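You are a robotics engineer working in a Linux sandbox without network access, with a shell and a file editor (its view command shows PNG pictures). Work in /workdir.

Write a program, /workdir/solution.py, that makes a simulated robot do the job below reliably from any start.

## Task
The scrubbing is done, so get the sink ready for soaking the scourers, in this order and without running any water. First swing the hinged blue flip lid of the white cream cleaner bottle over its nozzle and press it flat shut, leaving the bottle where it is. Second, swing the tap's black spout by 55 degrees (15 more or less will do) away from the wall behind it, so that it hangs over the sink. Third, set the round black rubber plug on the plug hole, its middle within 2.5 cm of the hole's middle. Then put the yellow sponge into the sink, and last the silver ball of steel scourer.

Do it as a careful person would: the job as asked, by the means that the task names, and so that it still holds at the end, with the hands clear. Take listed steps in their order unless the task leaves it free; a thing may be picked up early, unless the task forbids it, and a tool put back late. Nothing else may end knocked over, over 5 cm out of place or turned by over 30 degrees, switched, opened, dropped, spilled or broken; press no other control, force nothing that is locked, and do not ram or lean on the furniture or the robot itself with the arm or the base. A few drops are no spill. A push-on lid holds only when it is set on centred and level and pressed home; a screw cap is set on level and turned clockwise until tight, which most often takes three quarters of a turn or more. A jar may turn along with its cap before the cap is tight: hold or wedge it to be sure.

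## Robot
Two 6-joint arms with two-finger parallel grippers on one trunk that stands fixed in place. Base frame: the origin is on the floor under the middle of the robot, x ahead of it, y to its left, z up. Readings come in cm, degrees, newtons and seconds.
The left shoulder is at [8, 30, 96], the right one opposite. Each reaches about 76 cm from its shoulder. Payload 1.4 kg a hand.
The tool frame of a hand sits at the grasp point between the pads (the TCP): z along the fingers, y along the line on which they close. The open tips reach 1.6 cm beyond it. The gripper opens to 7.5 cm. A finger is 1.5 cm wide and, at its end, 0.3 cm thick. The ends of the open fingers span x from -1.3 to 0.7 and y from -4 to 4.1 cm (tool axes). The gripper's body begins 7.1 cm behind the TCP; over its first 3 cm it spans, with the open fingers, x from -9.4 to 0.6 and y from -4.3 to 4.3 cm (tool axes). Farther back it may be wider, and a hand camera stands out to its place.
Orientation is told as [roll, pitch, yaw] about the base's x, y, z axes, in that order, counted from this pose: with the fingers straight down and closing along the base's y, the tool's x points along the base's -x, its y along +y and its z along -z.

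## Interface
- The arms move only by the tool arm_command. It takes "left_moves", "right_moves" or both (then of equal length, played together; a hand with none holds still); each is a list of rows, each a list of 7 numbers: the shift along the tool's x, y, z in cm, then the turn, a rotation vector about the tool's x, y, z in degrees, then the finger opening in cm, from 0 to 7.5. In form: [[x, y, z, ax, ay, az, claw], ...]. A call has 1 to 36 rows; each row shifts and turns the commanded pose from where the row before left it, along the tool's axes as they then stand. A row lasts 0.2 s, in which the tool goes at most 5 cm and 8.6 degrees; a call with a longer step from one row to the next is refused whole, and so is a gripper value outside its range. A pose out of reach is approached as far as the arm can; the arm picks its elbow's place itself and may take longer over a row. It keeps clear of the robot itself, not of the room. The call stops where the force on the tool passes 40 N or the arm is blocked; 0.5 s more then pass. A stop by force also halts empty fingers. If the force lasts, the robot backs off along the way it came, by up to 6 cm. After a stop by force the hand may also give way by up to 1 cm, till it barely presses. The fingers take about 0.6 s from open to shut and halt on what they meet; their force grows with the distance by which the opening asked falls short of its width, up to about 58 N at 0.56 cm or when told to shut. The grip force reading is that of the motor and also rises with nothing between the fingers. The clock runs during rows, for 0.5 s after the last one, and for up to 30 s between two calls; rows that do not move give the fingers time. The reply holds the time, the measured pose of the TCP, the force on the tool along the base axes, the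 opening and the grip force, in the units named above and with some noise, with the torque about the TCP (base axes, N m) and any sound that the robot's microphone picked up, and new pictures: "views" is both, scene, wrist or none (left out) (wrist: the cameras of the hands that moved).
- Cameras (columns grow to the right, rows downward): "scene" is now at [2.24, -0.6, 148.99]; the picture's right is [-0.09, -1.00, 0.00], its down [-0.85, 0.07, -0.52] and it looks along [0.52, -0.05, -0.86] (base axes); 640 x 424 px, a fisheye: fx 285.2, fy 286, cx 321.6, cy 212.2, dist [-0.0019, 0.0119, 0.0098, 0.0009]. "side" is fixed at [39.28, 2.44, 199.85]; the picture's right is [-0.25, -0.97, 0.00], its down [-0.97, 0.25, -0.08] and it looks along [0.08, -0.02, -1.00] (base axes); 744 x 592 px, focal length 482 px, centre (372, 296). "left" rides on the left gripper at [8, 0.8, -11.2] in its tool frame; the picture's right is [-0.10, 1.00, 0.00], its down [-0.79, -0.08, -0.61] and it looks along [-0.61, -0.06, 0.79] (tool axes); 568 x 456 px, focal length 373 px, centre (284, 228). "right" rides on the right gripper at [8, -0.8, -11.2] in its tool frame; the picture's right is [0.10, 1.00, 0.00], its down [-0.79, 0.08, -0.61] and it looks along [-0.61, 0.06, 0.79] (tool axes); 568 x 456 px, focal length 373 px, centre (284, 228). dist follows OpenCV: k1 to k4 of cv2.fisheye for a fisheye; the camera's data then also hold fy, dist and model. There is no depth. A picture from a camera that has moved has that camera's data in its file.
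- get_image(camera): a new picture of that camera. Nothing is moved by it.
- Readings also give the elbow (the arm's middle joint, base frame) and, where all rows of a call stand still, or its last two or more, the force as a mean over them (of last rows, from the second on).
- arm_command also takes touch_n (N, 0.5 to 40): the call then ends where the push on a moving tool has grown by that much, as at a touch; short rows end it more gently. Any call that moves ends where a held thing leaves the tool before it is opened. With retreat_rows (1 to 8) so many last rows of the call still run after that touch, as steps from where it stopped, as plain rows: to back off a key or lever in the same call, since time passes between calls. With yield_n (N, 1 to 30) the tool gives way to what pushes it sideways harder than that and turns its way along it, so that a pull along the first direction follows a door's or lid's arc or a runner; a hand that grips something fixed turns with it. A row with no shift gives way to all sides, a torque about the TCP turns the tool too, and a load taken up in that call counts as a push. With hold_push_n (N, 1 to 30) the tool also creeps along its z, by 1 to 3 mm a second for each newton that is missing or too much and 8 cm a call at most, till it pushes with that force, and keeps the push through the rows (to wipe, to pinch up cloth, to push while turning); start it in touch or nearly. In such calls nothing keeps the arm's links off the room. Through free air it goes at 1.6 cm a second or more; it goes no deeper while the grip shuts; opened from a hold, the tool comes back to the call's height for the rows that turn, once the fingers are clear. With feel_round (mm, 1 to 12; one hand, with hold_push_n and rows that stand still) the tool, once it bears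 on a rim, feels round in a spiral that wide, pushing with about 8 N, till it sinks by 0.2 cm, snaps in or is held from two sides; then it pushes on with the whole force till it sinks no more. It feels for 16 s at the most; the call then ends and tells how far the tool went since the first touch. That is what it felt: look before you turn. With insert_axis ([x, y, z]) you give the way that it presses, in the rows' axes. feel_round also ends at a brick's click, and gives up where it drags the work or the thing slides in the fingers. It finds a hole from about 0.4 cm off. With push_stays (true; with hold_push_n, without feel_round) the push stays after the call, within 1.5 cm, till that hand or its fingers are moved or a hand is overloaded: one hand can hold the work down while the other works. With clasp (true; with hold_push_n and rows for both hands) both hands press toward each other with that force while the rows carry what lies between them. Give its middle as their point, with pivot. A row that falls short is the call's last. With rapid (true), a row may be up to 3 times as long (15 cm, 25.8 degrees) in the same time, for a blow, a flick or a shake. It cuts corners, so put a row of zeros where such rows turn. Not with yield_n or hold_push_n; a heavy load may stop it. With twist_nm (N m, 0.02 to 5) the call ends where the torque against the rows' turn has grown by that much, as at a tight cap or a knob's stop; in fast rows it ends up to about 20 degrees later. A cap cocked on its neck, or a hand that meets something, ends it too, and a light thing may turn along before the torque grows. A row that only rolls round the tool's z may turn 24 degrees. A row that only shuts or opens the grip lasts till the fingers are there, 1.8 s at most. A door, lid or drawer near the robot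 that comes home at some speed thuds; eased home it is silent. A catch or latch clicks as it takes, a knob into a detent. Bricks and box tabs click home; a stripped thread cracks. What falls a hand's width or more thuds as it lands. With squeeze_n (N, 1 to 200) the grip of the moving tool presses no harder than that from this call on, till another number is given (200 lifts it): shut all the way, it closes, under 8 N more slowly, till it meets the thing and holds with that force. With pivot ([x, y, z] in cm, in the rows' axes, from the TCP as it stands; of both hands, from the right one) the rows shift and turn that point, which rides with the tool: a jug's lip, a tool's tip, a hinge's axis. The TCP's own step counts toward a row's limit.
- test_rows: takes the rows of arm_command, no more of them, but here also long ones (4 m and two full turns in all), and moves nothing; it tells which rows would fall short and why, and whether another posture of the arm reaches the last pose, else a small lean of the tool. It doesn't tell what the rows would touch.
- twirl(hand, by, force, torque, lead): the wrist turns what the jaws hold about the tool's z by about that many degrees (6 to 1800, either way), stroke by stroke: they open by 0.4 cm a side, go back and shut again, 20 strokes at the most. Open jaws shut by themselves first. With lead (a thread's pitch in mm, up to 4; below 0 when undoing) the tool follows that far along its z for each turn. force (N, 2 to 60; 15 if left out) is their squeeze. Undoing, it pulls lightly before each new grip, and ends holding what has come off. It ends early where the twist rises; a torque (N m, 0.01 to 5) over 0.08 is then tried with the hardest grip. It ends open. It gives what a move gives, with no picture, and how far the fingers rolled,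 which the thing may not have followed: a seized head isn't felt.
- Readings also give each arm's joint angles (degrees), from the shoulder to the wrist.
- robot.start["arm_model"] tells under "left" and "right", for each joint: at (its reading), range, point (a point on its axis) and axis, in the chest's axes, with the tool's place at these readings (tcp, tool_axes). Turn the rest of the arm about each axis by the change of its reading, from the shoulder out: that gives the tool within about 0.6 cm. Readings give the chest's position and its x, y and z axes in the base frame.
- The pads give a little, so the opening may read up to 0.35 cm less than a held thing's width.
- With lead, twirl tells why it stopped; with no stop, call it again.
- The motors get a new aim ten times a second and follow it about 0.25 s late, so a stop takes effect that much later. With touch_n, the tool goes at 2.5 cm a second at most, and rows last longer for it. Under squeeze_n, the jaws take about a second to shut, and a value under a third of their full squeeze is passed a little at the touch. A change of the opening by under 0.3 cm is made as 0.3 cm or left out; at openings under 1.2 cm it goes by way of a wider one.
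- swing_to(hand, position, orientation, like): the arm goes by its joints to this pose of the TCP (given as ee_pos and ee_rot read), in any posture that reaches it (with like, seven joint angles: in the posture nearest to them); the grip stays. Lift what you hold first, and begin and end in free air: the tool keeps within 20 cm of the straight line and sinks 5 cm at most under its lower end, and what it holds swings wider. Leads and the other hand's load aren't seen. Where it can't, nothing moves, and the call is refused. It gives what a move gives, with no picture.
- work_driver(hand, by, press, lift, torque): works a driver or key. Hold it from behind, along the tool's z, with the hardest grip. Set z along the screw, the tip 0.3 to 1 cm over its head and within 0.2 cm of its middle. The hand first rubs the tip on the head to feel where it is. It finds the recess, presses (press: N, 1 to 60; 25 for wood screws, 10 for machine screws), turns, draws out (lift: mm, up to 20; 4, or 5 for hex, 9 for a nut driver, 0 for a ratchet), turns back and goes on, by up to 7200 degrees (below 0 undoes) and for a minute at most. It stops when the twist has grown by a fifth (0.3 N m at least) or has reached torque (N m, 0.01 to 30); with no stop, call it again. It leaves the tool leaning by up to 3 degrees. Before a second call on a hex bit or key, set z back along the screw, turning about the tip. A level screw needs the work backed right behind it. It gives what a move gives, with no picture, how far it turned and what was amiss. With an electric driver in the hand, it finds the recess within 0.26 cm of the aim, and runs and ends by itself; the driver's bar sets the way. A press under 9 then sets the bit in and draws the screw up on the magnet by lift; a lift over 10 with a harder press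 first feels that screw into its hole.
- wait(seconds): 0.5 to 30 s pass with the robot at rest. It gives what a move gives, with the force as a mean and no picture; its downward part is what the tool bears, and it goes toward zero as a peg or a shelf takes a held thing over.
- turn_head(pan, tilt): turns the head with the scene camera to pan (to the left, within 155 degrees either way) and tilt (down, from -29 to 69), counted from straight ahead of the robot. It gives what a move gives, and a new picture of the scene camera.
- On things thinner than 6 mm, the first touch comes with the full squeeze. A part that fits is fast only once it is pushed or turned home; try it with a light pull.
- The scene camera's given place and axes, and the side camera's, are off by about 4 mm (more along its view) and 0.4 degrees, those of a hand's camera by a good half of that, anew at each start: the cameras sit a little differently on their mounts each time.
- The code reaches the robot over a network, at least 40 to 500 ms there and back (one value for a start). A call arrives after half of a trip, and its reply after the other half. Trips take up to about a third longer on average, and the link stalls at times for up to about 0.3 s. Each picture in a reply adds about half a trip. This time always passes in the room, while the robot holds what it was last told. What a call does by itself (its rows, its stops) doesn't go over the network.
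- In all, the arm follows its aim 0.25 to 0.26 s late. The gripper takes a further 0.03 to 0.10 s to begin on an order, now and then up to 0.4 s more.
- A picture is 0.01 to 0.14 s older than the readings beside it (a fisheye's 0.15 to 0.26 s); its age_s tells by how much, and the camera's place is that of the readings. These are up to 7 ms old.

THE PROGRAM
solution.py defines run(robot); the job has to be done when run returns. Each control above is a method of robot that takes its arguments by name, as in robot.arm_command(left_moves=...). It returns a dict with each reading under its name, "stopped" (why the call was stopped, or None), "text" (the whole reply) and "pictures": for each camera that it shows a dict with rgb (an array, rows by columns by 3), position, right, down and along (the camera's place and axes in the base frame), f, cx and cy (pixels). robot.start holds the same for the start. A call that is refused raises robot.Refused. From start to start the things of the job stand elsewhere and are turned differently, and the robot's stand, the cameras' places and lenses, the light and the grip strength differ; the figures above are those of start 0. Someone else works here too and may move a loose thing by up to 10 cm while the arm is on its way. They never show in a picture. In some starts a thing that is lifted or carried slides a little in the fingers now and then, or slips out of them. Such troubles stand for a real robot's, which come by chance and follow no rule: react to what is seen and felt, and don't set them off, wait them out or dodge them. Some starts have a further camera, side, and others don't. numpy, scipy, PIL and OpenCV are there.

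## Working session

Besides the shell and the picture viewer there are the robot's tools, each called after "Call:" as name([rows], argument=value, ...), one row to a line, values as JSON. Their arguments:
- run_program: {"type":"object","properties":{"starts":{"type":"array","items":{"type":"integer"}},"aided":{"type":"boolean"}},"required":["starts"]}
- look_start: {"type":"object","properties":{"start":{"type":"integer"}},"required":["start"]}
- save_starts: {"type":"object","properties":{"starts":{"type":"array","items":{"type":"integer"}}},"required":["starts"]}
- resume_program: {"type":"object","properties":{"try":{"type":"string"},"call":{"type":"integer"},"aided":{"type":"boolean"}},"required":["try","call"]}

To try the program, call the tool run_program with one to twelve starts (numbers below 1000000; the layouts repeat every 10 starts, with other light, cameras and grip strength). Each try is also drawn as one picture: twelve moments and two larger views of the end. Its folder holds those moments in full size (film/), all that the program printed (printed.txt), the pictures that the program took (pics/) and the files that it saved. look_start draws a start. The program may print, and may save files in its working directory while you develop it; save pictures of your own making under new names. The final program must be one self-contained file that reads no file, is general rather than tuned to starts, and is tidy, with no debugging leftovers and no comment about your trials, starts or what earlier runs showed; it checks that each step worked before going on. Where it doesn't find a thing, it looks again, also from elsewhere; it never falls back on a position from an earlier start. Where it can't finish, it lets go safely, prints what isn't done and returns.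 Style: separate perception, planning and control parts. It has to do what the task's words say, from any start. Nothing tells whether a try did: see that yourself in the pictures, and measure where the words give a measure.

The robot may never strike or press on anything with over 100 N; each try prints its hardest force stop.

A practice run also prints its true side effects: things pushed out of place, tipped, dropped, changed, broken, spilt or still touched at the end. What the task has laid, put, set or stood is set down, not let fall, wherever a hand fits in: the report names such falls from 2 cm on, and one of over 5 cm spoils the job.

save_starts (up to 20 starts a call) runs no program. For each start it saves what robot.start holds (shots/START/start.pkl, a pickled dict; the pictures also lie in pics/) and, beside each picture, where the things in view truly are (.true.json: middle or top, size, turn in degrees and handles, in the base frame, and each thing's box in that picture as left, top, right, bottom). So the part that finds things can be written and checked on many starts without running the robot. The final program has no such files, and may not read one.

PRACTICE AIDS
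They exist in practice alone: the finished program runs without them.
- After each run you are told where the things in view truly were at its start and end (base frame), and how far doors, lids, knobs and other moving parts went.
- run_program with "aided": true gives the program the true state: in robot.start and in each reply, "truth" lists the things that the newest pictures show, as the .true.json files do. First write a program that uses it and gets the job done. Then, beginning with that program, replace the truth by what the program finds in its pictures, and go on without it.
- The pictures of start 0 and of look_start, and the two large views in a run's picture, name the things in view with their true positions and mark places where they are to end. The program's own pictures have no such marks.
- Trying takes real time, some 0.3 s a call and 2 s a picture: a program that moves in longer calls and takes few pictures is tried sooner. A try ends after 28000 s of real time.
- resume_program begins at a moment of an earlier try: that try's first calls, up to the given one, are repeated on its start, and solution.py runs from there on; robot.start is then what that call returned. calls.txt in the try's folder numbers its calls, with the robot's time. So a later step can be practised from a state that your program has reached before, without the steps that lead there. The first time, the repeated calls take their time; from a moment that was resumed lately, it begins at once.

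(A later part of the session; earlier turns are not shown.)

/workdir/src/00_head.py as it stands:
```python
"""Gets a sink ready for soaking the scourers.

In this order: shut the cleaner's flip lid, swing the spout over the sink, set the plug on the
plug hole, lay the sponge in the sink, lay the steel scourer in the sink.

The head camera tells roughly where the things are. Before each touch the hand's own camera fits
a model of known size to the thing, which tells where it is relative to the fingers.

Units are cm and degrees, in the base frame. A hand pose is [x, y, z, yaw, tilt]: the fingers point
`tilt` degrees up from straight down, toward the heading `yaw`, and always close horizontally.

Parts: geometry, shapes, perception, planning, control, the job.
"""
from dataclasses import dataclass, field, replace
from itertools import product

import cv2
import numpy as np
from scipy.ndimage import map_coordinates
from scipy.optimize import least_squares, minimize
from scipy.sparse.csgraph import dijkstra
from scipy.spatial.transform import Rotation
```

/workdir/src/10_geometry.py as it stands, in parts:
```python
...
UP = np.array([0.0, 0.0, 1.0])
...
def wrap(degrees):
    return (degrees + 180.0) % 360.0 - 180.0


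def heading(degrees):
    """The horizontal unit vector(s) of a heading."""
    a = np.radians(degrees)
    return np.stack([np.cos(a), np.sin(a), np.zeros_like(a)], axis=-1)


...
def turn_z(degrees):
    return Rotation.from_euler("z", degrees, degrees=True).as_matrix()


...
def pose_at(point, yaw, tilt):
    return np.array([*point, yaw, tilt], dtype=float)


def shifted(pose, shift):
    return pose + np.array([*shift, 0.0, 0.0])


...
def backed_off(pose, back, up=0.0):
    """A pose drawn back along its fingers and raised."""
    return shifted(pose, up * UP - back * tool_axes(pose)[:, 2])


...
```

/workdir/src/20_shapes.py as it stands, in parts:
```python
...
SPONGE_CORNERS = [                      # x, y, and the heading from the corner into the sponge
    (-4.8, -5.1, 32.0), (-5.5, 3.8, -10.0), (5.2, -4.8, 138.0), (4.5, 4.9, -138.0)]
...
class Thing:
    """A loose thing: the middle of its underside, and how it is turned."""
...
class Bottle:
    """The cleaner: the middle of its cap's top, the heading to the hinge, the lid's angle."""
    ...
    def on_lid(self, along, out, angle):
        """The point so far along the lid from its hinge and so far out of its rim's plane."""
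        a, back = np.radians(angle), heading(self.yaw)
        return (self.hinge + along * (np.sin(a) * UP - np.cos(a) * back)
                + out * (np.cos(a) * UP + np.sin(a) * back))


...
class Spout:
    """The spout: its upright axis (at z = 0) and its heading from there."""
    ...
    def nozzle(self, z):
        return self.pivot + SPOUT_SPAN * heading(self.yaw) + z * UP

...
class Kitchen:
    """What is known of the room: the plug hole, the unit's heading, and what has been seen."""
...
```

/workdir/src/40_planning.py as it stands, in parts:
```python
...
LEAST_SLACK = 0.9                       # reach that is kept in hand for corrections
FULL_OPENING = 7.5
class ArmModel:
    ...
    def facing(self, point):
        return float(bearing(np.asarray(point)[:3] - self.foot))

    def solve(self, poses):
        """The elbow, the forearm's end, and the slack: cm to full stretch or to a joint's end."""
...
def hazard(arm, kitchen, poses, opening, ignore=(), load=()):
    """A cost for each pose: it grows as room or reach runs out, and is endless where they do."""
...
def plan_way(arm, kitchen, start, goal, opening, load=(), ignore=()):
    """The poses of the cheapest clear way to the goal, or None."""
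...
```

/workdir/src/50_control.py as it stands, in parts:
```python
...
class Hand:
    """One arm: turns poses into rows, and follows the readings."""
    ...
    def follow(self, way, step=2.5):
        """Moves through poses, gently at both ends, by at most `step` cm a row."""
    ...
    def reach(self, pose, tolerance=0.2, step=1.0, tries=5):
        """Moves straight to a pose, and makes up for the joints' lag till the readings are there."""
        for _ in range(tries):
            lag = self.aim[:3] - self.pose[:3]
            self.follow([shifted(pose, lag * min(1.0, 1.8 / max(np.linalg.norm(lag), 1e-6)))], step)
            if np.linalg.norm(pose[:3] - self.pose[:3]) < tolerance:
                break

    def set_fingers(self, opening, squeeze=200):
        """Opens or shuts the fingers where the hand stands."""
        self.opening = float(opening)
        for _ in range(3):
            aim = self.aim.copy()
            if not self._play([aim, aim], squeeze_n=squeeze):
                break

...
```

```bash
cd /workdir; cat > src/45_plans.py <<'E'

def cheapest(options):
    """The plan of the (cost, plan) pair that costs least, or None if none can be done."""
    cost, plan = min(options, key=lambda option: option[0], default=(np.inf, None))
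    return plan if np.isfinite(cost) else None


def rest_pose(arm):
    """Folded back and to the side, out of the head camera's view of the sink."""
    yaw = 25.0 if arm.side == "left" else -8.0
    return pose_at(arm.foot + 29 * heading(yaw) + 108 * UP, yaw, 60.0)


def lid_poses(bottle, yaw, tilt):
    """Shut fingers, lying along the hinge, get behind the lid, carry it over and press on it."""
    def at(along, out, angle):
        return pose_at(bottle.on_lid(along, out, angle) - 0.5 * heading(yaw), yaw, tilt)

    opened = min(bottle.angle, 125.0)
    behind = at(2.6, 5.4, opened)
    return {"view": backed_off(at(0.5, 1.5, 0.0), 7.5),
            "beside": backed_off(behind, 6.0),
            "behind": behind,
            "sweep": [at(2.5, 3.3, angle) for angle in np.linspace(max(opened - 15, 5), 5, 6)],
            "press": at(2.4, 1.0, 0.0)}


def plan_lid(arms, kitchen):
    """The arm, yaw and tilt with which to shut the lid."""
    options = []
    for arm, side, skew, tilt in product(arms, (-90, 90), range(-40, 41, 10), (75, 82, 89, 96)):
        yaw = wrap(kitchen.bottle.yaw + side + skew)
        poses = np.vstack(list(lid_poses(kitchen.bottle, yaw, tilt).values()))
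        cost = hazard(arm, kitchen, poses, 0.0, ("lid",)).max() + (skew / 20) ** 2 + abs(tilt - 82) / 10
        options.append((cost + 5 * (arm.side == "left"), (arm.side, yaw, tilt)))
    return cheapest(options)


def spout_poses(spout, swing, yaw, tilt):
    """The hand holds the nozzle and carries it round, turning half as far as the spout."""
    return [pose_at(replace(spout, yaw=spout.yaw + turn).nozzle(102.0), yaw + turn / 2, tilt)
            for turn in np.linspace(0.0, swing, 8)]


def plan_spout(arms, kitchen, swing):
    """The arm, yaw and tilt with which to swing the spout."""
    options = []
    for arm, skew, tilt in product(arms, range(-30, 31, 10), (86, 92, 98, 104)):
        yaw = arm.facing(kitchen.spout.nozzle(0.0)) + skew
        poses = spout_poses(kitchen.spout, swing, yaw, tilt)
        poses = np.array([backed_off(poses[0], 7.0), *poses, backed_off(poses[-1], 7.0)])
        cost = hazard(arm, kitchen, poses, 5.0, ("spout",)).max() + (skew / 20) ** 2 + abs(tilt - 90) / 10
        options.append((cost, (arm.side, yaw, tilt)))
    return cheapest(options)


@dataclass
class Grasp:
    """How a thing is taken; `corner` picks one of the sponge's corners."""
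    side: str
    yaw: float
    tilt: float
    corner: int = 0


@dataclass
class Grip:
    """The fingers' opening before and on a thing, their squeeze, and the best tilt for it."""
    opening: float
    shut: float
    squeeze: float
    tilt: float


GRIPS = {"plug": Grip(5.0, 0.0, 25, 22), "sponge": Grip(7.0, 1.6, 200, 38),
         "scourer": Grip(FULL_OPENING, 3.4, 200, 22)}


def sponge_corner(sponge, corner):
    """Where a corner of the sponge is, and the heading from it into the sponge."""
    x, y, inward = SPONGE_CORNERS[corner]
    mirror = -1 if sponge.flipped else 1
    return sponge.base + turn_z(sponge.yaw) @ [x, mirror * y, 0.0], wrap(sponge.yaw + mirror * inward)


def grasp_pose(thing, grasp):
    """The plug is held by its knob, the scourer round its middle, the sponge by a corner."""
    if thing.name == "sponge":
        tip, inward = sponge_corner(thing, grasp.corner)
        point = tip + 2.7 * heading(inward) - 0.5 * heading(grasp.yaw) + 2.0 * UP
    else:
        point = thing.base - 0.3 * heading(grasp.yaw) + (2.85 if thing.name == "plug" else 2.2) * UP
    return pose_at(point, grasp.yaw, grasp.tilt)


def view_pose(pose):
    """From here the hand's camera has a clear sight of what the hand will have at that pose."""
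    return backed_off(pose, 4.5, 2.0)


def plan_grasp(arm, kitchen, thing):
    """The best grasp of a thing by this arm, or None."""
    grip, radial = GRIPS[thing.name], arm.facing(thing.base)
    if thing.name == "sponge":
        yaws = [(wrap(sponge_corner(thing, corner)[1] + skew), corner, (skew / 7) ** 2)
                for corner, skew in product(range(len(SPONGE_CORNERS)), (-14, -7, 0, 7, 14))]
    else:
        yaws = [(radial + skew, 0, 0.0) for skew in range(-75, 76, 15)]
    options = []
    for (yaw, corner, cost), tilt in product(yaws, range(6, 58, 4)):
        grasp = Grasp(arm.side, yaw, tilt, corner)
        pose = grasp_pose(thing, grasp)
        poses = np.array([view_pose(pose), pose, shifted(pose, 4 * UP)])
        if arm.solve(poses)[2].min() >= LEAST_SLACK:
            cost += hazard(arm, kitchen, poses, grip.opening, (thing.name,)).sum()
            options.append((cost + (wrap(yaw - radial) / 35) ** 2 + ((tilt - grip.tilt) / 10) ** 2, grasp))
    return cheapest(options)

E
cat > dev/collect.py <<'E'
import pickle
np.set_printoptions(precision=2,suppress=True,linewidth=170)
def run(robot):
    T={}; D=[]
    def upd(rep):
        for x in rep.get('truth',[]): T[x['name']]=x
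    upd(robot.start)
    H={s:Hand(robot,s) for s in('left','right')}; arms=[h.arm for h in H.values()]
    def snap(tag,cam):
        rep=robot.get_image(camera=cam); upd(rep)
        D.append((tag,rep['pictures'][cam],{k:v for k,v in rep.items() if k not in('pictures','text','truth')},dict(T)))
    def kit():
        d=np.array(T['plug hole']['top']); sp=T['tap spout']; b=T['cream cleaner']; l=T['cream cleaner flip lid']
        K=Kitchen(d,0.,Spout(np.array(sp['pivot'])*[1,1,0],sp['now']-153.),Bottle(np.array([*b['centre'][:2],106.6]),b['yaw']+90,l['now']))
        K.things={'plug':Thing('plug',np.array(T['sink plug']['centre'])-1.5*UP),'scourer':Thing('scourer',np.array(T['steel scourer']['centre'])-1.7*UP),'sponge':Thing('sponge',np.array(T['sponge']['centre'])-1.2*UP)}
        return K
    def go(h,goal,**k):
        w=plan_way(h.arm,kit(),h.pose,goal,max(h.opening,3),**k); print(h.side,'way',np.array(w)); h.follow(w)
    upd(robot.turn_head(pan=-3,tilt=50)); snap('head0','scene')
    for h in H.values(): go(h,rest_pose(h.arm))
    snap('head1','scene'); snap('rest','left'); snap('rest','right')
    K=kit(); side,yaw,tilt=plan_lid(arms,K); print('lid',side,yaw,tilt); h=H[side]; P=lid_poses(K.bottle,yaw,tilt)
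    go(h,P['view']); snap('lid',side); h.set_fingers(0)
    h.follow([P['beside']]); snap('lid2',side); h.reach(P['behind']); h.follow(P['sweep'][:4],.6); snap('lid3',side); h.follow(P['sweep'][4:],.6)
    h.follow([P['press']],.4); print('click',h.clicked); h.follow([shifted(P['press'],3*UP),P['view']],1.5); snap('lidshut',side)
    K=kit(); side,yaw,tilt=plan_spout(arms,K,-56); print('spout',side,yaw,tilt); h=H[side]; P=spout_poses(K.spout,-56,yaw,tilt)
    h.set_fingers(6); go(h,backed_off(P[0],7)); snap('spout',side); h.reach(P[0]); h.set_fingers(0,20); print('gap',h.gap); h.follow(P[1:],1); h.reach(P[-1]); h.set_fingers(6); h.follow([backed_off(P[-1],7)]); snap('spout2',side)
    h=H['right']; h.set_fingers(7.5); K=kit()
    p=pose_at(K.drain+2.9*UP,h.arm.facing(K.drain),28); go(h,view_pose(p)); snap('drain','right')
    go(h,rest_pose(h.arm)); snap('head2','scene')
    for n in ('plug','sponge','scourer'):
        K=kit(); g=plan_grasp(h.arm,K,K.things[n]); print(n,g,plan_grasp(H['left'].arm,K,K.things[n]))
        if g is None: continue
        p=grasp_pose(K.things[n],g); h.set_fingers(GRIPS[n].opening); go(h,view_pose(p)); snap(n,'right')
        h.reach(backed_off(p,1.5,1.8),tries=2); snap(n+'2','right'); h.follow([view_pose(p)])
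    go(h,rest_pose(h.arm)); snap('head3','scene')
    pickle.dump(D,open('data.pkl','wb'))
E
cat src/00_head.py src/10_geometry.py src/20_shapes.py src/40_planning.py src/45_plans.py src/50_control.py dev/collect.py > solution.py
```

```text
(no output)
```

Call:
run_program(starts=[9], aided=true)

```text
start 9: the program ran to its end; ended at 122 s after 69 calls; force stops 0; side effects: none; picture: runs/006_start9/film.png
truly, at the start (base frame, cm): cream cleaner flip lid middle [49.8, 26.5, 108.2], turned to 120.0 degrees (shut 0.0, open 150.0); tap spout middle [82.8, -12.4, 110.6], turned to 55.0 degrees (shut -100.0, open 60.0); sink plug middle [48.6, 9.3, 87.5], turned -105.0 degrees; plug hole top [61.5, -18.7, 71.8], turned -90.0 degrees; sponge middle [63.3, 13.6, 88.0]; sink top [63.8, -18.8, 72.4], turned -90.0 degrees; steel scourer middle [42.5, 14.5, 87.7]; oven knob middle [33.7, 42.5, 79.0], turned to 0.0 degrees (shut 0.0, open 240.0); pan support middle [50.5, 49.9, 86.2], turned -90.0 degrees; cream cleaner middle [46.5, 26.5, 96.3], turned -90.0 degrees; sponge cloth middle [63.1, 12.6, 86.5], its own corners [[57.5, 21.7, 86.2], [56.9, 3.8, 86.2], [57.7, 4.0, 86.6], [58.3, 21.8, 86.6]], 53% lying open; belly pot middle [76.0, 49.9, 92.7], turned -138.0 degrees; pan support middle [76.0, 49.9, 86.2], turned -90.0 degrees; pot lid middle [76.0, 49.9, 99.5], turned -90.0 degrees; right sink cupboard door middle [37.3, -24.8, 46.4], turned to 0.0 degrees (shut 0.0, open 88.0)
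truly, at the end (base frame, cm): cream cleaner flip lid middle [46.5, 26.5, 107.3], turned to 7.0 degrees (shut 0.0, open 150.0); tap spout middle [74.4, -6.7, 110.6], turned to 1.7 degrees (shut -100.0, open 60.0); sink plug middle [48.6, 9.3, 87.5], turned -105.0 degrees; plug hole top [61.5, -18.7, 71.8], turned -90.0 degrees; sponge middle [63.3, 13.6, 88.0]; sink top [63.8, -18.8, 72.4], turned -90.0 degrees; steel scourer middle [42.5, 14.5, 87.7]; cream cleaner middle [46.5, 26.5, 96.3], turned -90.0 degrees; oven knob middle [33.7, 42.5, 79.0], turned to 0.0 degrees (shut 0.0, open 240.0); small burner cap middle [50.5, 49.9, 86.4], turned -90.0 degrees; pan support middle [50.5, 49.9, 86.2], turned -90.0 degrees; back right ring knob middle [33.7, 66.5, 79.0], turned to 0.0 degrees (shut 0.0, open 160.0); front right ring knob middle [33.7, 74.0, 79.0], turned to 0.0 degrees (shut 0.0, open 160.0)
truly, parts that move: cream cleaner flip lid turns from 0 (shut) to 150 (open) degrees: 120 at the start, 7 to 120 on the way, 7 at the end; tap spout turns from -100 (shut) to 60 (open) degrees: 55 at the start, 1.7 to 55 on the way, 1.7 at the end; oven knob turns from 0 (shut) to 240 (open) degrees: 0 at the start, 0 to 0 on the way, 0 at the end; right sink cupboard door turns from 0 (shut) to 88 (open) degrees: 0 at the start, 0 to 0 on the way, 0 at the end; back right ring knob turns from 0 (shut) to 160 (open) degrees: 0 at the start, 0 to 0 on the way, 0 at the end; front right ring knob turns from 0 (shut) to 160 (open) degrees: 0 at the start, 0 to 0 on the way, 0 at the end; tap heat knob turns from 0 (shut) to 95 (open) degrees: -0 at the start, -0 to -0 on the way, -0 at the end; tap lever turns from 0 (shut) to 30 (open) degrees: 0 at the start, 0 to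 0 on the way, 0 at the end
left way [[ 37.49  40.68  97.84   0.4    7.3 ]
 [ 32.28  42.26 108.    25.    60.  ]]
right way [[ 32.74 -33.76 102.    -8.    45.  ]
 [ 34.72 -34.04 108.    -8.    60.  ]]
lid right 60.0 96
right way [[ 33.58  -6.86 102.    40.    45.  ]
 [ 44.07  19.61 107.32  60.    96.  ]]
click False
spout right 5.547164976632619 98
right way [[ 40.47  -1.07 102.    40.    45.  ]
 [ 47.11 -11.7  102.    24.    45.  ]
 [ 74.38 -23.36 101.03   5.55  98.  ]]
gap 2.81
right way [[ 59.43 -19.12  96.67  11.51  50.  ]
 [ 59.43 -19.12  80.67  11.51  28.  ]]
right way [[ 50.56 -23.74  95.     8.    32.  ]
 [ 34.72 -34.04 108.    -8.    60.  ]]
plug Grasp(side='right', yaw=42.69262700303779, tilt=34, corner=0) Grasp(side='left', yaw=-25.915835002445686, tilt=22, corner=0)
right way [[ 38.89 -15.36 102.    24.    45.  ]
 [ 46.53   7.39  94.58  42.69  34.  ]]
sponge Grasp(side='right', yaw=32.0, tilt=54, corner=0) Grasp(side='left', yaw=25.0, tilt=46, corner=0)
right way [[57.28  7.74 93.45 32.   54.  ]]
scourer Grasp(side='right', yaw=65.64054943215683, tilt=34, corner=0) Grasp(side='left', yaw=-68.00887008282288, tilt=18, corner=0)
right way [[41.34 11.93 93.93 65.64 34.  ]]
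right way [[ 38.89 -15.36 102.    24.    45.  ]
 [ 34.72 -34.04 108.    -8.    60.  ]]
```

```bash
cd /workdir && ls && ls src dev runs && wc -l src/* dev/* && cat src/00_head.py src/10_geometry.py src/20_shapes.py
```

```text
dev
pics
runs
shots
solution.py
src
start0
tmp
dev:
base.py
collect.py
e1.py
e2.py
e3.py
e4.py
kin.py
mont.py

runs:
002_start0
003_start0
004_start0
005_start0
006_start9

src:
00_head.py
10_geometry.py
20_shapes.py
40_planning.py
45_plans.py
50_control.py
   23 src/00_head.py
  119 src/10_geometry.py
  113 src/20_shapes.py
  156 src/40_planning.py
  118 src/45_plans.py
   80 src/50_control.py
   55 dev/base.py
   37 dev/collect.py
   24 dev/e1.py
   27 dev/e2.py
   32 dev/e3.py
   21 dev/e4.py
   61 dev/kin.py
   10 dev/mont.py
  876 total
"""Gets a sink ready for soaking the scourers.

In this order: shut the cleaner's flip lid, swing the spout over the sink, set the plug on the
plug hole, lay the sponge in the sink, lay the steel scourer in the sink.

The head camera tells roughly where the things are. Before each touch the hand's own camera fits
a model of known size to the thing, which tells where it is relative to the fingers.

Units are cm and degrees, in the base frame. A hand pose is [x, y, z, yaw, tilt]: the fingers point
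`tilt` degrees up from straight down, toward the heading `yaw`, and always close horizontally.

Parts: geometry, shapes, perception, planning, control, the job.
"""
from dataclasses import dataclass, field, replace
from itertools import product

import cv2
import numpy as np
from scipy.ndimage import map_coordinates
from scipy.optimize import least_squares, minimize
from scipy.sparse.csgraph import dijkstra
from scipy.spatial.transform import Rotation


# ======================================================================================
# Geometry
# ======================================================================================

UP = np.array([0.0, 0.0, 1.0])
FINGERS_DOWN = np.diag([-1.0, 1.0, -1.0])


def wrap(degrees):
    return (degrees + 180.0) % 360.0 - 180.0


def heading(degrees):
    """The horizontal unit vector(s) of a heading."""
    a = np.radians(degrees)
    return np.stack([np.cos(a), np.sin(a), np.zeros_like(a)], axis=-1)


def bearing(vector):
    """The heading of a vector."""
    return np.degrees(np.arctan2(vector[..., 1], vector[..., 0]))


def apart(a, b):
    """The horizontal distance of two points."""
    return float(np.hypot(a[0] - b[0], a[1] - b[1]))


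def turn_z(degrees):
    return Rotation.from_euler("z", degrees, degrees=True).as_matrix()


def circle(radius, z=0.0, count=32):
    return radius * heading(np.arange(count) * 360.0 / count) + z * UP


def pose_at(point, yaw, tilt):
    return np.array([*point, yaw, tilt], dtype=float)


def shifted(pose, shift):
    return pose + np.array([*shift, 0.0, 0.0])


def tool_axes(poses):
    """The tool's x, y and z axes, as columns, for one pose or many."""
    ahead, left = heading(poses[..., 3]), heading(poses[..., 3] + 90.0)
    tilt = np.radians(poses[..., 4:5])
    x = -np.cos(tilt) * ahead - np.sin(tilt) * UP
    z = np.sin(tilt) * ahead - np.cos(tilt) * UP
    return np.stack([x, left, z], axis=-1)


def backed_off(pose, back, up=0.0):
    """A pose drawn back along its fingers and raised."""
    return shifted(pose, up * UP - back * tool_axes(pose)[:, 2])


def pose_gap(a, b):
    """The length of the way between poses; two degrees of turn count as a centimetre."""
    d = b - a
    return np.maximum(np.linalg.norm(d[..., :3], axis=-1), np.linalg.norm(d[..., 3:], axis=-1) / 2)


class Camera:
    """One picture and the model of the camera that took it."""

    def __init__(self, picture):
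        self.rgb = np.asarray(picture["rgb"], dtype=np.float32)
        self.position = np.array(picture["position"], dtype=float)
        self.axes = np.array([picture["right"], picture["down"], picture["along"]], dtype=float)
        self.focal = np.array([picture["f"], picture.get("fy", picture["f"])], dtype=float)
        self.centre = np.array([picture["cx"], picture["cy"]], dtype=float)
        self.fisheye = np.array(picture["dist"]) if picture.get("model") == "fisheye" else None
        self.shape = self.rgb.shape[:2]
        self.hidden = np.zeros(self.shape, dtype=bool)

    def _bend(self, angle):
        return angle * np.polyval([*self.fisheye[::-1], 1.0], angle ** 2)

    def project(self, points):
        local = (points - self.position) @ self.axes.T
        if self.fisheye is None:
            scale = 1.0 / np.maximum(local[..., 2], 0.5)
        else:
            radius = np.maximum(np.linalg.norm(local[..., :2], axis=-1), 1e-9)
            scale = self._bend(np.arctan2(radius, local[..., 2])) / radius
        return self.centre + self.focal * local[..., :2] * scale[..., None]

    def rays(self, pixels):
        flat = (np.asarray(pixels, dtype=float) - self.centre) / self.focal
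        radius = np.maximum(np.linalg.norm(flat, axis=-1, keepdims=True), 1e-9)
        if self.fisheye is None:
            angle = np.arctan(radius)
        else:
            angles = np.linspace(0.0, 1.6, 400)
            angle = np.interp(radius, self._bend(angles), angles)
        return np.concatenate([flat / radius * np.sin(angle), np.cos(angle)], axis=-1) @ self.axes

    def on_level(self, pixels, z):
        """Where the rays through these pixels meet a horizontal plane."""
        rays = self.rays(pixels)
        return self.position + rays * (z - self.position[2]) / np.minimum(rays[..., 2:], -1e-3)

    def pixels_per_cm(self, point):
        return self.focal[0] / np.linalg.norm(point - self.position)

    def sees(self, pixels):
        """Which pixels lie in the picture and clear of the robot's own hand."""
        column, row = np.moveaxis(np.round(pixels).astype(int), -1, 0)
        height, width = self.shape
        inside = (column > 1) & (column < width - 2) & (row > 1) & (row < height - 2)
        return inside & ~self.hidden[np.clip(row, 0, height - 1), np.clip(column, 0, width - 1)]


def sample(image, pixels):
    return map_coordinates(image, [pixels[..., 1], pixels[..., 0]], order=1, mode="nearest")


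# ======================================================================================
# Shapes: the sizes of the fixtures and of the things. Where they are is measured in each run.
# ======================================================================================

COUNTER_Z = 86.0
FLOOR_Z = 72.3                          # the bowl's floor
DRAIN_Z = 71.9
DRAIN_RADIUS = 3.6

# The sink unit's own frame: from the plug hole, x toward the back wall, y toward the drainboard.
UNIT_X, UNIT_Y = (-26.5, 31.5), (-27.5, 52.5)
SIDE_WALL_Y = -30.0
BOWL_MIDDLE = np.array([2.2, -0.4])
BOWL_HALF, BOWL_CORNER, BOWL_FILLET = 19.0, 9.0, 4.0
TAP_AT = np.array([22.8, 17.5, 0.0])
SPOUT_ALONG_WALL = -98.0                # the spout's heading when it is swung back
FIXTURES = [                            # capsules: end, end, radius
    ((22.8, 17.5, 86), (22.8, 17.5, 98), 2.8),      # tap body
    ((18.5, 17.5, 92), (18.5, 11.0, 98), 2.2),      # tap lever and heat knob
    ((26.4, 0.6, 86), (26.4, 0.6, 96), 4.2),        # dish spray
    ((26.4, -2.0, 105), (26.4, 4.5, 105), 2.2),     # its head
    ((23.4, -13.9, 86), (23.4, -13.9, 98), 3.0),    # hand soap
    ((27.6, 34.1, 86), (27.6, 34.1, 102), 6.0),     # cutlery holder
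    ((14.5, 68.6, 90), (14.5, 68.6, 92), 11.0),     # pot
    ((6.5, 61.5, 96), (22.5, 75.5, 96), 3.5),       # its handles
]

SPOUT_SPAN, SPOUT_RADIUS, NOZZLE_RADIUS = 21.7, 1.05, 1.4
SPOUT_FOOT_Z, SPOUT_BEND_Z = 98.7, 109.0
NOZZLE_Z = (97.0, 106.0)

CAP_Z, CAP_RADIUS, CAP_HEIGHT = 106.6, 2.05, 1.6    # CAP_Z: the cap's top and the lid's hinge
LID_THICKNESS = 0.9
PLUG_RADIUS, PLUG_HEIGHT, KNOB_RADIUS = 2.9, 3.1, 0.95
SCOURER_RADIUS, SCOURER_HEIGHT = 3.6, 3.4
SPONGE_HEIGHT = 2.4
SPONGE_OUTLINE = np.array([
    (-5.5, 3.8), (-4.2, 2.6), (-3.5, 1.2), (-3.3, -0.6), (-3.7, -2.4), (-4.8, -5.1), (-3.2, -5.4),
    (0.0, -5.5), (2.8, -5.4), (4.8, -5.1), (5.4, -4.2), (4.9, -2.0), (4.4, 0.0), (4.5, 2.4),
    (4.7, 4.4), (4.0, 5.1), (1.6, 5.6), (-0.6, 5.7), (-2.8, 5.3), (-4.4, 4.6)])
SPONGE_CORNERS = [                      # x, y, and the heading from the corner into the sponge
    (-4.8, -5.1, 32.0), (-5.5, 3.8, -10.0), (5.2, -4.8, 138.0), (4.5, 4.9, -138.0)]
SIZES = {"plug": (PLUG_RADIUS, PLUG_HEIGHT), "scourer": (SCOURER_RADIUS, SCOURER_HEIGHT),
         "sponge": (6.5, SPONGE_HEIGHT)}


@dataclass
class Thing:
    """A loose thing: the middle of its underside, and how it is turned."""
    name: str
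    base: np.ndarray
    yaw: float = 0.0
    flipped: bool = False


@dataclass
class Bottle:
    """The cleaner: the middle of its cap's top, the heading to the hinge, the lid's angle."""
    top: np.ndarray
    yaw: float
    angle: float

    @property
    def hinge(self):
        return self.top + CAP_RADIUS * heading(self.yaw)

    def on_lid(self, along, out, angle):
        """The point so far along the lid from its hinge and so far out of its rim's plane."""
        a, back = np.radians(angle), heading(self.yaw)
        return (self.hinge + along * (np.sin(a) * UP - np.cos(a) * back)
                + out * (np.cos(a) * UP + np.sin(a) * back))


@dataclass
class Spout:
    """The spout: its upright axis (at z = 0) and its heading from there."""
    pivot: np.ndarray
    yaw: float

    def nozzle(self, z):
        return self.pivot + SPOUT_SPAN * heading(self.yaw) + z * UP

    def line(self, count=13):
        """The middle line of the black tube, from the tap to the nozzle."""
        a, half = np.linspace(0.0, np.pi, count)[:, None], SPOUT_SPAN / 2
        arch = half * (1 - np.cos(a)) * heading(self.yaw) + (SPOUT_BEND_Z + half * np.sin(a)) * UP
        return np.vstack([self.pivot + SPOUT_FOOT_Z * UP, self.pivot + arch, self.nozzle(NOZZLE_Z[1])])


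@dataclass
class Kitchen:
    """What is known of the room: the plug hole, the unit's heading, and what has been seen."""
    drain: np.ndarray
    yaw: float
    spout: Spout
    bottle: Bottle = None
    things: dict = field(default_factory=dict)

    def to_unit(self, points):
        return (points - self.drain * [1, 1, 0]) @ turn_z(self.yaw)

    def from_unit(self, points):
        return np.asarray(points, dtype=float) @ turn_z(self.yaw).T + self.drain * [1, 1, 0]

    def past_rim(self, points):
        """How far points lie outside the bowl's rim, seen from above; below 0 inside it."""
        q = np.abs(self.to_unit(points)[..., :2] - BOWL_MIDDLE) - (BOWL_HALF - BOWL_CORNER)
        return np.linalg.norm(np.maximum(q, 0), axis=-1) + np.minimum(q.max(-1), 0) - BOWL_CORNER

    def in_bowl(self, thing):
        return bool(self.past_rim(thing.base) < -1.5 and thing.base[2] < COUNTER_Z - 6)
```

```bash
cd /workdir && cat src/40_planning.py src/45_plans.py
```

```text
# ======================================================================================
# Planning
# ======================================================================================

WANTED_GAP = 3.5                        # room between the arm and anything else, where it can be had
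LEAST_SLACK = 0.9                       # reach that is kept in hand for corrections
FULL_OPENING = 7.5


class ArmModel:
    """Closed-form kinematics of one arm, and the spheres that cover it."""

    def __init__(self, description, chest, side):
        points = np.array(description["point"]) + chest
        axes = np.array(description["tool_axes"])
        wrist = points[6] + axes[2] * ((points[5] - points[6]) @ axes[2])
        self.side = side
        self.foot = points[0] * [1, 1, 0]
        self.shoulder = np.array([apart(points[1], points[0]), points[1][2]])
        self.upper = np.linalg.norm(points[3] - points[1])
        self.fore = np.linalg.norm(points[4] - points[3])
        self.link = np.linalg.norm(wrist - points[4])
        self.wrist_in_tool = axes @ (wrist - chest - description["tcp"])
        self.ranges = np.array(description["range"])
        bend = np.arccos((points[3] - points[1]) @ (points[4] - points[3]) / (self.upper * self.fore))
        self.crank = description["at"][3] - np.degrees(bend)

    def facing(self, point):
        return float(bearing(np.asarray(point)[:3] - self.foot))

    def solve(self, poses):
        """The elbow, the forearm's end, and the slack: cm to full stretch or to a joint's end."""
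        axes = tool_axes(poses)
        wrist = poses[..., :3] + axes @ self.wrist_in_tool
        swing = bearing(wrist - self.foot)
        out, across = heading(swing), heading(swing + 90.0)
        fingers = axes[..., 2]
        pitch = np.arctan2(np.sum(fingers * out, -1), fingers[..., 2]) % (2 * np.pi)
        link = np.sin(pitch)[..., None] * out + np.cos(pitch)[..., None] * UP
        end = wrist - self.link * link
        radial = np.sum((end - self.foot) * out, -1) - self.shoulder[0]
        rise = end[..., 2] - self.shoulder[1]
        span = np.hypot(radial, rise)

        def corner(a, b, opposite):
            return np.arccos(np.clip((a ** 2 + b ** 2 - opposite ** 2) / (2 * a * b), -1, 1))

        lean = np.arctan2(radial, rise) - corner(self.upper, span, self.fore)
        bend = np.degrees(np.pi - corner(self.upper, self.fore, span)) + self.crank
        roll = np.degrees(np.arccos(np.clip(np.sum(np.cross(link, across) * axes[..., 0], -1), -1, 1)))
        angles = {1: np.degrees(lean), 3: bend, 4: np.degrees(pitch - lean) - bend,
                  5: 90.0 + np.degrees(np.arcsin(np.clip(np.sum(fingers * across, -1), -1, 1))),
                  6: 180.0 - roll}
        slack = self.upper + self.fore - span
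        for joint, angle in angles.items():
            low, high = self.ranges[joint]
            slack = np.minimum(slack, np.minimum(angle - low, high - angle) / 5.0)
        elbow = (self.foot + (self.shoulder[0] + self.upper * np.sin(lean))[..., None] * out
                 + (self.shoulder[1] + self.upper * np.cos(lean))[..., None] * UP)
        return elbow, end, slack

    def cover(self, poses, opening, load):
        """Spheres over hand, arm and load (x, y, z, radius in the tool frame), and the slack."""
        rows = [(-4.4, 0, -13, 3.5), (-4.4, 0, -17, 3.5), (-8.4, 0, -18, 3.5), (3.0, 0, -13, 1.0),
                (8.6, 0.8 if self.side == "left" else -0.8, -12, 2.0), *load]
        for s in (-1, 1):
            y = s * opening / 2
            rows += [(-0.3, y + 0.2 * s, 0.9, 0.6), (-0.8, y + 0.5 * s, -2, 1.3),
                     (-1.4, y + 1.1 * s, -5, 1.9), (-5.0, y + 1.1 * s, -5.8, 1.9),
                     (-2.0, 2.3 * s, -9, 2.7), (-7.0, 2.3 * s, -9, 2.7)]
        rows = np.array(rows, dtype=float)
        hand = poses[..., None, :3] + np.einsum("...ij,kj->...ki", tool_axes(poses), rows[:, :3])
        elbow, end, slack = self.solve(poses)
        share = np.linspace(0.0, 1.0, 5)[:, None]
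        forearm = elbow[..., None, :] * (1 - share) + end[..., None, :] * share
        radii = np.concatenate([rows[:, 3], [5.5, 5.0, 4.5, 4.5, 4.5]])
        return np.concatenate([hand, forearm], axis=-2), radii, slack


def capsules(kitchen, ignore):
    """The fixtures and the things that have been seen, but for those named, as capsules."""
    found = [(kitchen.from_unit(a), kitchen.from_unit(b), r) for a, b, r in FIXTURES]
    if "spout" not in ignore:
        line = np.vstack([kitchen.spout.line(5), kitchen.spout.nozzle(NOZZLE_Z[0] + 1)])
        found += [(a, b, 2.0) for a, b in zip(line, line[1:])]
    if kitchen.bottle is not None:
        top, side = kitchen.bottle.top, heading(kitchen.bottle.yaw + 90.0)
        found += [(top + s * side - 19 * UP, top + s * side - 8.5 * UP, 2.6) for s in (-1.7, 1.7)]
        found.append((top - 8 * UP, top - 3.5 * UP, 2.4))
        if "lid" not in ignore:
            found.append((top - UP, kitchen.bottle.on_lid(2.5, 0.0, kitchen.bottle.angle), 2.6))
    for thing in kitchen.things.values():
        if thing.name not in ignore:
            radius, height = SIZES[thing.name]
            ring = thing.base + circle(radius - height / 2, height / 2, 4)
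            found += [(ring[0], ring[2], height / 2 + 0.3), (ring[1], ring[3], height / 2 + 0.3)]
    return found


def free_space(kitchen, points, ignore=()):
    """The distance from points to the nearest obstacle."""
    x, y, z = np.moveaxis(kitchen.to_unit(points), -1, 0)
    top = COUNTER_Z + np.clip(y - UNIT_Y[1], 0.0, 2.0)
    q = np.stack([kitchen.past_rim(points) + BOWL_FILLET, FLOOR_Z + BOWL_FILLET - z], axis=-1)
    cavity = BOWL_FILLET - np.linalg.norm(np.maximum(q, 0), axis=-1) - np.minimum(q.max(-1), 0)
    room = np.minimum.reduce([np.maximum.reduce([z - top, UNIT_X[0] - x, cavity]),
                              UNIT_X[1] - x, y - SIDE_WALL_Y])
    for a, b, radius in capsules(kitchen, ignore):
        share = np.clip((points - a) @ (b - a) / ((b - a) @ (b - a)), 0.0, 1.0)
        room = np.minimum(room, np.linalg.norm(points - a - share[..., None] * (b - a), axis=-1) - radius)
    return room


def hazard(arm, kitchen, poses, opening, ignore=(), load=()):
    """A cost for each pose: it grows as room or reach runs out, and is endless where they do."""
    centres, radii, slack = arm.cover(poses, opening, load)
    gaps = free_space(kitchen, centres, ignore) - radii
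    cost = np.sum(np.maximum(WANTED_GAP - gaps, 0.0) ** 2, axis=-1) / 4
    cost += 3 * np.maximum(2.2 - slack, 0.0) ** 2
    return np.where((gaps.min(-1) < -0.3) | (slack < LEAST_SLACK), np.inf, cost)


def plan_way(arm, kitchen, start, goal, opening, load=(), ignore=()):
    """The poses of the cheapest clear way to the goal, or None."""
    nodes = [start, goal]
    for end, (back, up, lean) in product((start, goal), (
            (0, 4, 0), (0, 9, 8), (0, 16, 22), (6, 1, 0), (12, 3, 0), (8, 9, 0), (4, 15, 0))):
        nodes.append(backed_off(end, back, up) + [0, 0, 0, 0, lean])
    for radius, swing, (z, tilt) in product((27, 36, 45), (-8, 8, 24, 40, 56),
                                            ((95, 32), (102, 45), (115, 72))):
        yaw = swing if arm.side == "right" else -swing
        nodes.append(pose_at(arm.foot + radius * heading(yaw) + z * UP, yaw, tilt))
    nodes = np.array(nodes)
    usable = np.isfinite(hazard(arm, kitchen, nodes, opening, ignore, load))
    usable[:2] = True
    nodes = nodes[usable]
    first, second = np.triu_indices(len(nodes), 1)
    length = pose_gap(nodes[first], nodes[second])
    first, second, length = (v[length < 30] for v in (first, second, length))
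    share = (np.arange(10)[:, None] + 0.5) / 10
    poses = nodes[first][:, None] * (1 - share) + nodes[second][:, None] * share
    cost = hazard(arm, kitchen, poses, opening, ignore, load)
    leaving = (first == 0)[:, None] & (share.T * length[:, None] < 2.5)
    cost[leaving] = np.minimum(cost[leaving], 30.0)
    graph = np.zeros((len(nodes), len(nodes)))
    graph[first, second] = np.nan_to_num(2.0 + length * (1.0 + cost.mean(-1)), posinf=0.0)
    total, before = dijkstra(graph, directed=False, indices=0, return_predecessors=True)
    if not np.isfinite(total[1]):
        return None
    way, node = [], 1
    while node != 0:
        way.append(nodes[node])
        node = before[node]
    return way[::-1]


def cheapest(options):
    """The plan of the (cost, plan) pair that costs least, or None if none can be done."""
    cost, plan = min(options, key=lambda option: option[0], default=(np.inf, None))
    return plan if np.isfinite(cost) else None


def rest_pose(arm):
    """Folded back and to the side, out of the head camera's view of the sink."""
    yaw = 25.0 if arm.side == "left" else -8.0
    return pose_at(arm.foot + 29 * heading(yaw) + 108 * UP, yaw, 60.0)


def lid_poses(bottle, yaw, tilt):
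    """Shut fingers, lying along the hinge, get behind the lid, carry it over and press on it."""
    def at(along, out, angle):
        return pose_at(bottle.on_lid(along, out, angle) - 0.5 * heading(yaw), yaw, tilt)

    opened = min(bottle.angle, 125.0)
    behind = at(2.6, 5.4, opened)
    return {"view": backed_off(at(0.5, 1.5, 0.0), 7.5),
            "beside": backed_off(behind, 6.0),
            "behind": behind,
            "sweep": [at(2.5, 3.3, angle) for angle in np.linspace(max(opened - 15, 5), 5, 6)],
            "press": at(2.4, 1.0, 0.0)}


def plan_lid(arms, kitchen):
    """The arm, yaw and tilt with which to shut the lid."""
    options = []
    for arm, side, skew, tilt in product(arms, (-90, 90), range(-40, 41, 10), (75, 82, 89, 96)):
        yaw = wrap(kitchen.bottle.yaw + side + skew)
        poses = np.vstack(list(lid_poses(kitchen.bottle, yaw, tilt).values()))
        cost = hazard(arm, kitchen, poses, 0.0, ("lid",)).max() + (skew / 20) ** 2 + abs(tilt - 82) / 10
        options.append((cost + 5 * (arm.side == "left"), (arm.side, yaw, tilt)))
    return cheapest(options)


def spout_poses(spout, swing, yaw, tilt):
    """The hand holds the nozzle and carries it round, turning half as far as the spout."""
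    return [pose_at(replace(spout, yaw=spout.yaw + turn).nozzle(102.0), yaw + turn / 2, tilt)
            for turn in np.linspace(0.0, swing, 8)]


def plan_spout(arms, kitchen, swing):
    """The arm, yaw and tilt with which to swing the spout."""
    options = []
    for arm, skew, tilt in product(arms, range(-30, 31, 10), (86, 92, 98, 104)):
        yaw = arm.facing(kitchen.spout.nozzle(0.0)) + skew
        poses = spout_poses(kitchen.spout, swing, yaw, tilt)
        poses = np.array([backed_off(poses[0], 7.0), *poses, backed_off(poses[-1], 7.0)])
        cost = hazard(arm, kitchen, poses, 5.0, ("spout",)).max() + (skew / 20) ** 2 + abs(tilt - 90) / 10
        options.append((cost, (arm.side, yaw, tilt)))
    return cheapest(options)


@dataclass
class Grasp:
    """How a thing is taken; `corner` picks one of the sponge's corners."""
    side: str
    yaw: float
    tilt: float
    corner: int = 0


@dataclass
class Grip:
    """The fingers' opening before and on a thing, their squeeze, and the best tilt for it."""
    opening: float
    shut: float
    squeeze: float
    tilt: float


GRIPS = {"plug": Grip(5.0, 0.0, 25, 22), "sponge": Grip(7.0, 1.6, 200, 38),
         "scourer": Grip(FULL_OPENING, 3.4, 200, 22)}


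def sponge_corner(sponge, corner):
    """Where a corner of the sponge is, and the heading from it into the sponge."""
    x, y, inward = SPONGE_CORNERS[corner]
    mirror = -1 if sponge.flipped else 1
    return sponge.base + turn_z(sponge.yaw) @ [x, mirror * y, 0.0], wrap(sponge.yaw + mirror * inward)


def grasp_pose(thing, grasp):
    """The plug is held by its knob, the scourer round its middle, the sponge by a corner."""
    if thing.name == "sponge":
        tip, inward = sponge_corner(thing, grasp.corner)
        point = tip + 2.7 * heading(inward) - 0.5 * heading(grasp.yaw) + 2.0 * UP
    else:
        point = thing.base - 0.3 * heading(grasp.yaw) + (2.85 if thing.name == "plug" else 2.2) * UP
    return pose_at(point, grasp.yaw, grasp.tilt)


def view_pose(pose):
    """From here the hand's camera has a clear sight of what the hand will have at that pose."""
    return backed_off(pose, 4.5, 2.0)


def plan_grasp(arm, kitchen, thing):
    """The best grasp of a thing by this arm, or None."""
    grip, radial = GRIPS[thing.name], arm.facing(thing.base)
    if thing.name == "sponge":
        yaws = [(wrap(sponge_corner(thing, corner)[1] + skew), corner, (skew / 7) ** 2)
                for corner, skew in product(range(len(SPONGE_CORNERS)), (-14, -7, 0, 7, 14))]
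    else:
        yaws = [(radial + skew, 0, 0.0) for skew in range(-75, 76, 15)]
    options = []
    for (yaw, corner, cost), tilt in product(yaws, range(6, 58, 4)):
        grasp = Grasp(arm.side, yaw, tilt, corner)
        pose = grasp_pose(thing, grasp)
        poses = np.array([view_pose(pose), pose, shifted(pose, 4 * UP)])
        if arm.solve(poses)[2].min() >= LEAST_SLACK:
            cost += hazard(arm, kitchen, poses, grip.opening, (thing.name,)).sum()
            options.append((cost + (wrap(yaw - radial) / 35) ** 2 + ((tilt - grip.tilt) / 10) ** 2, grasp))
    return cheapest(options)
```

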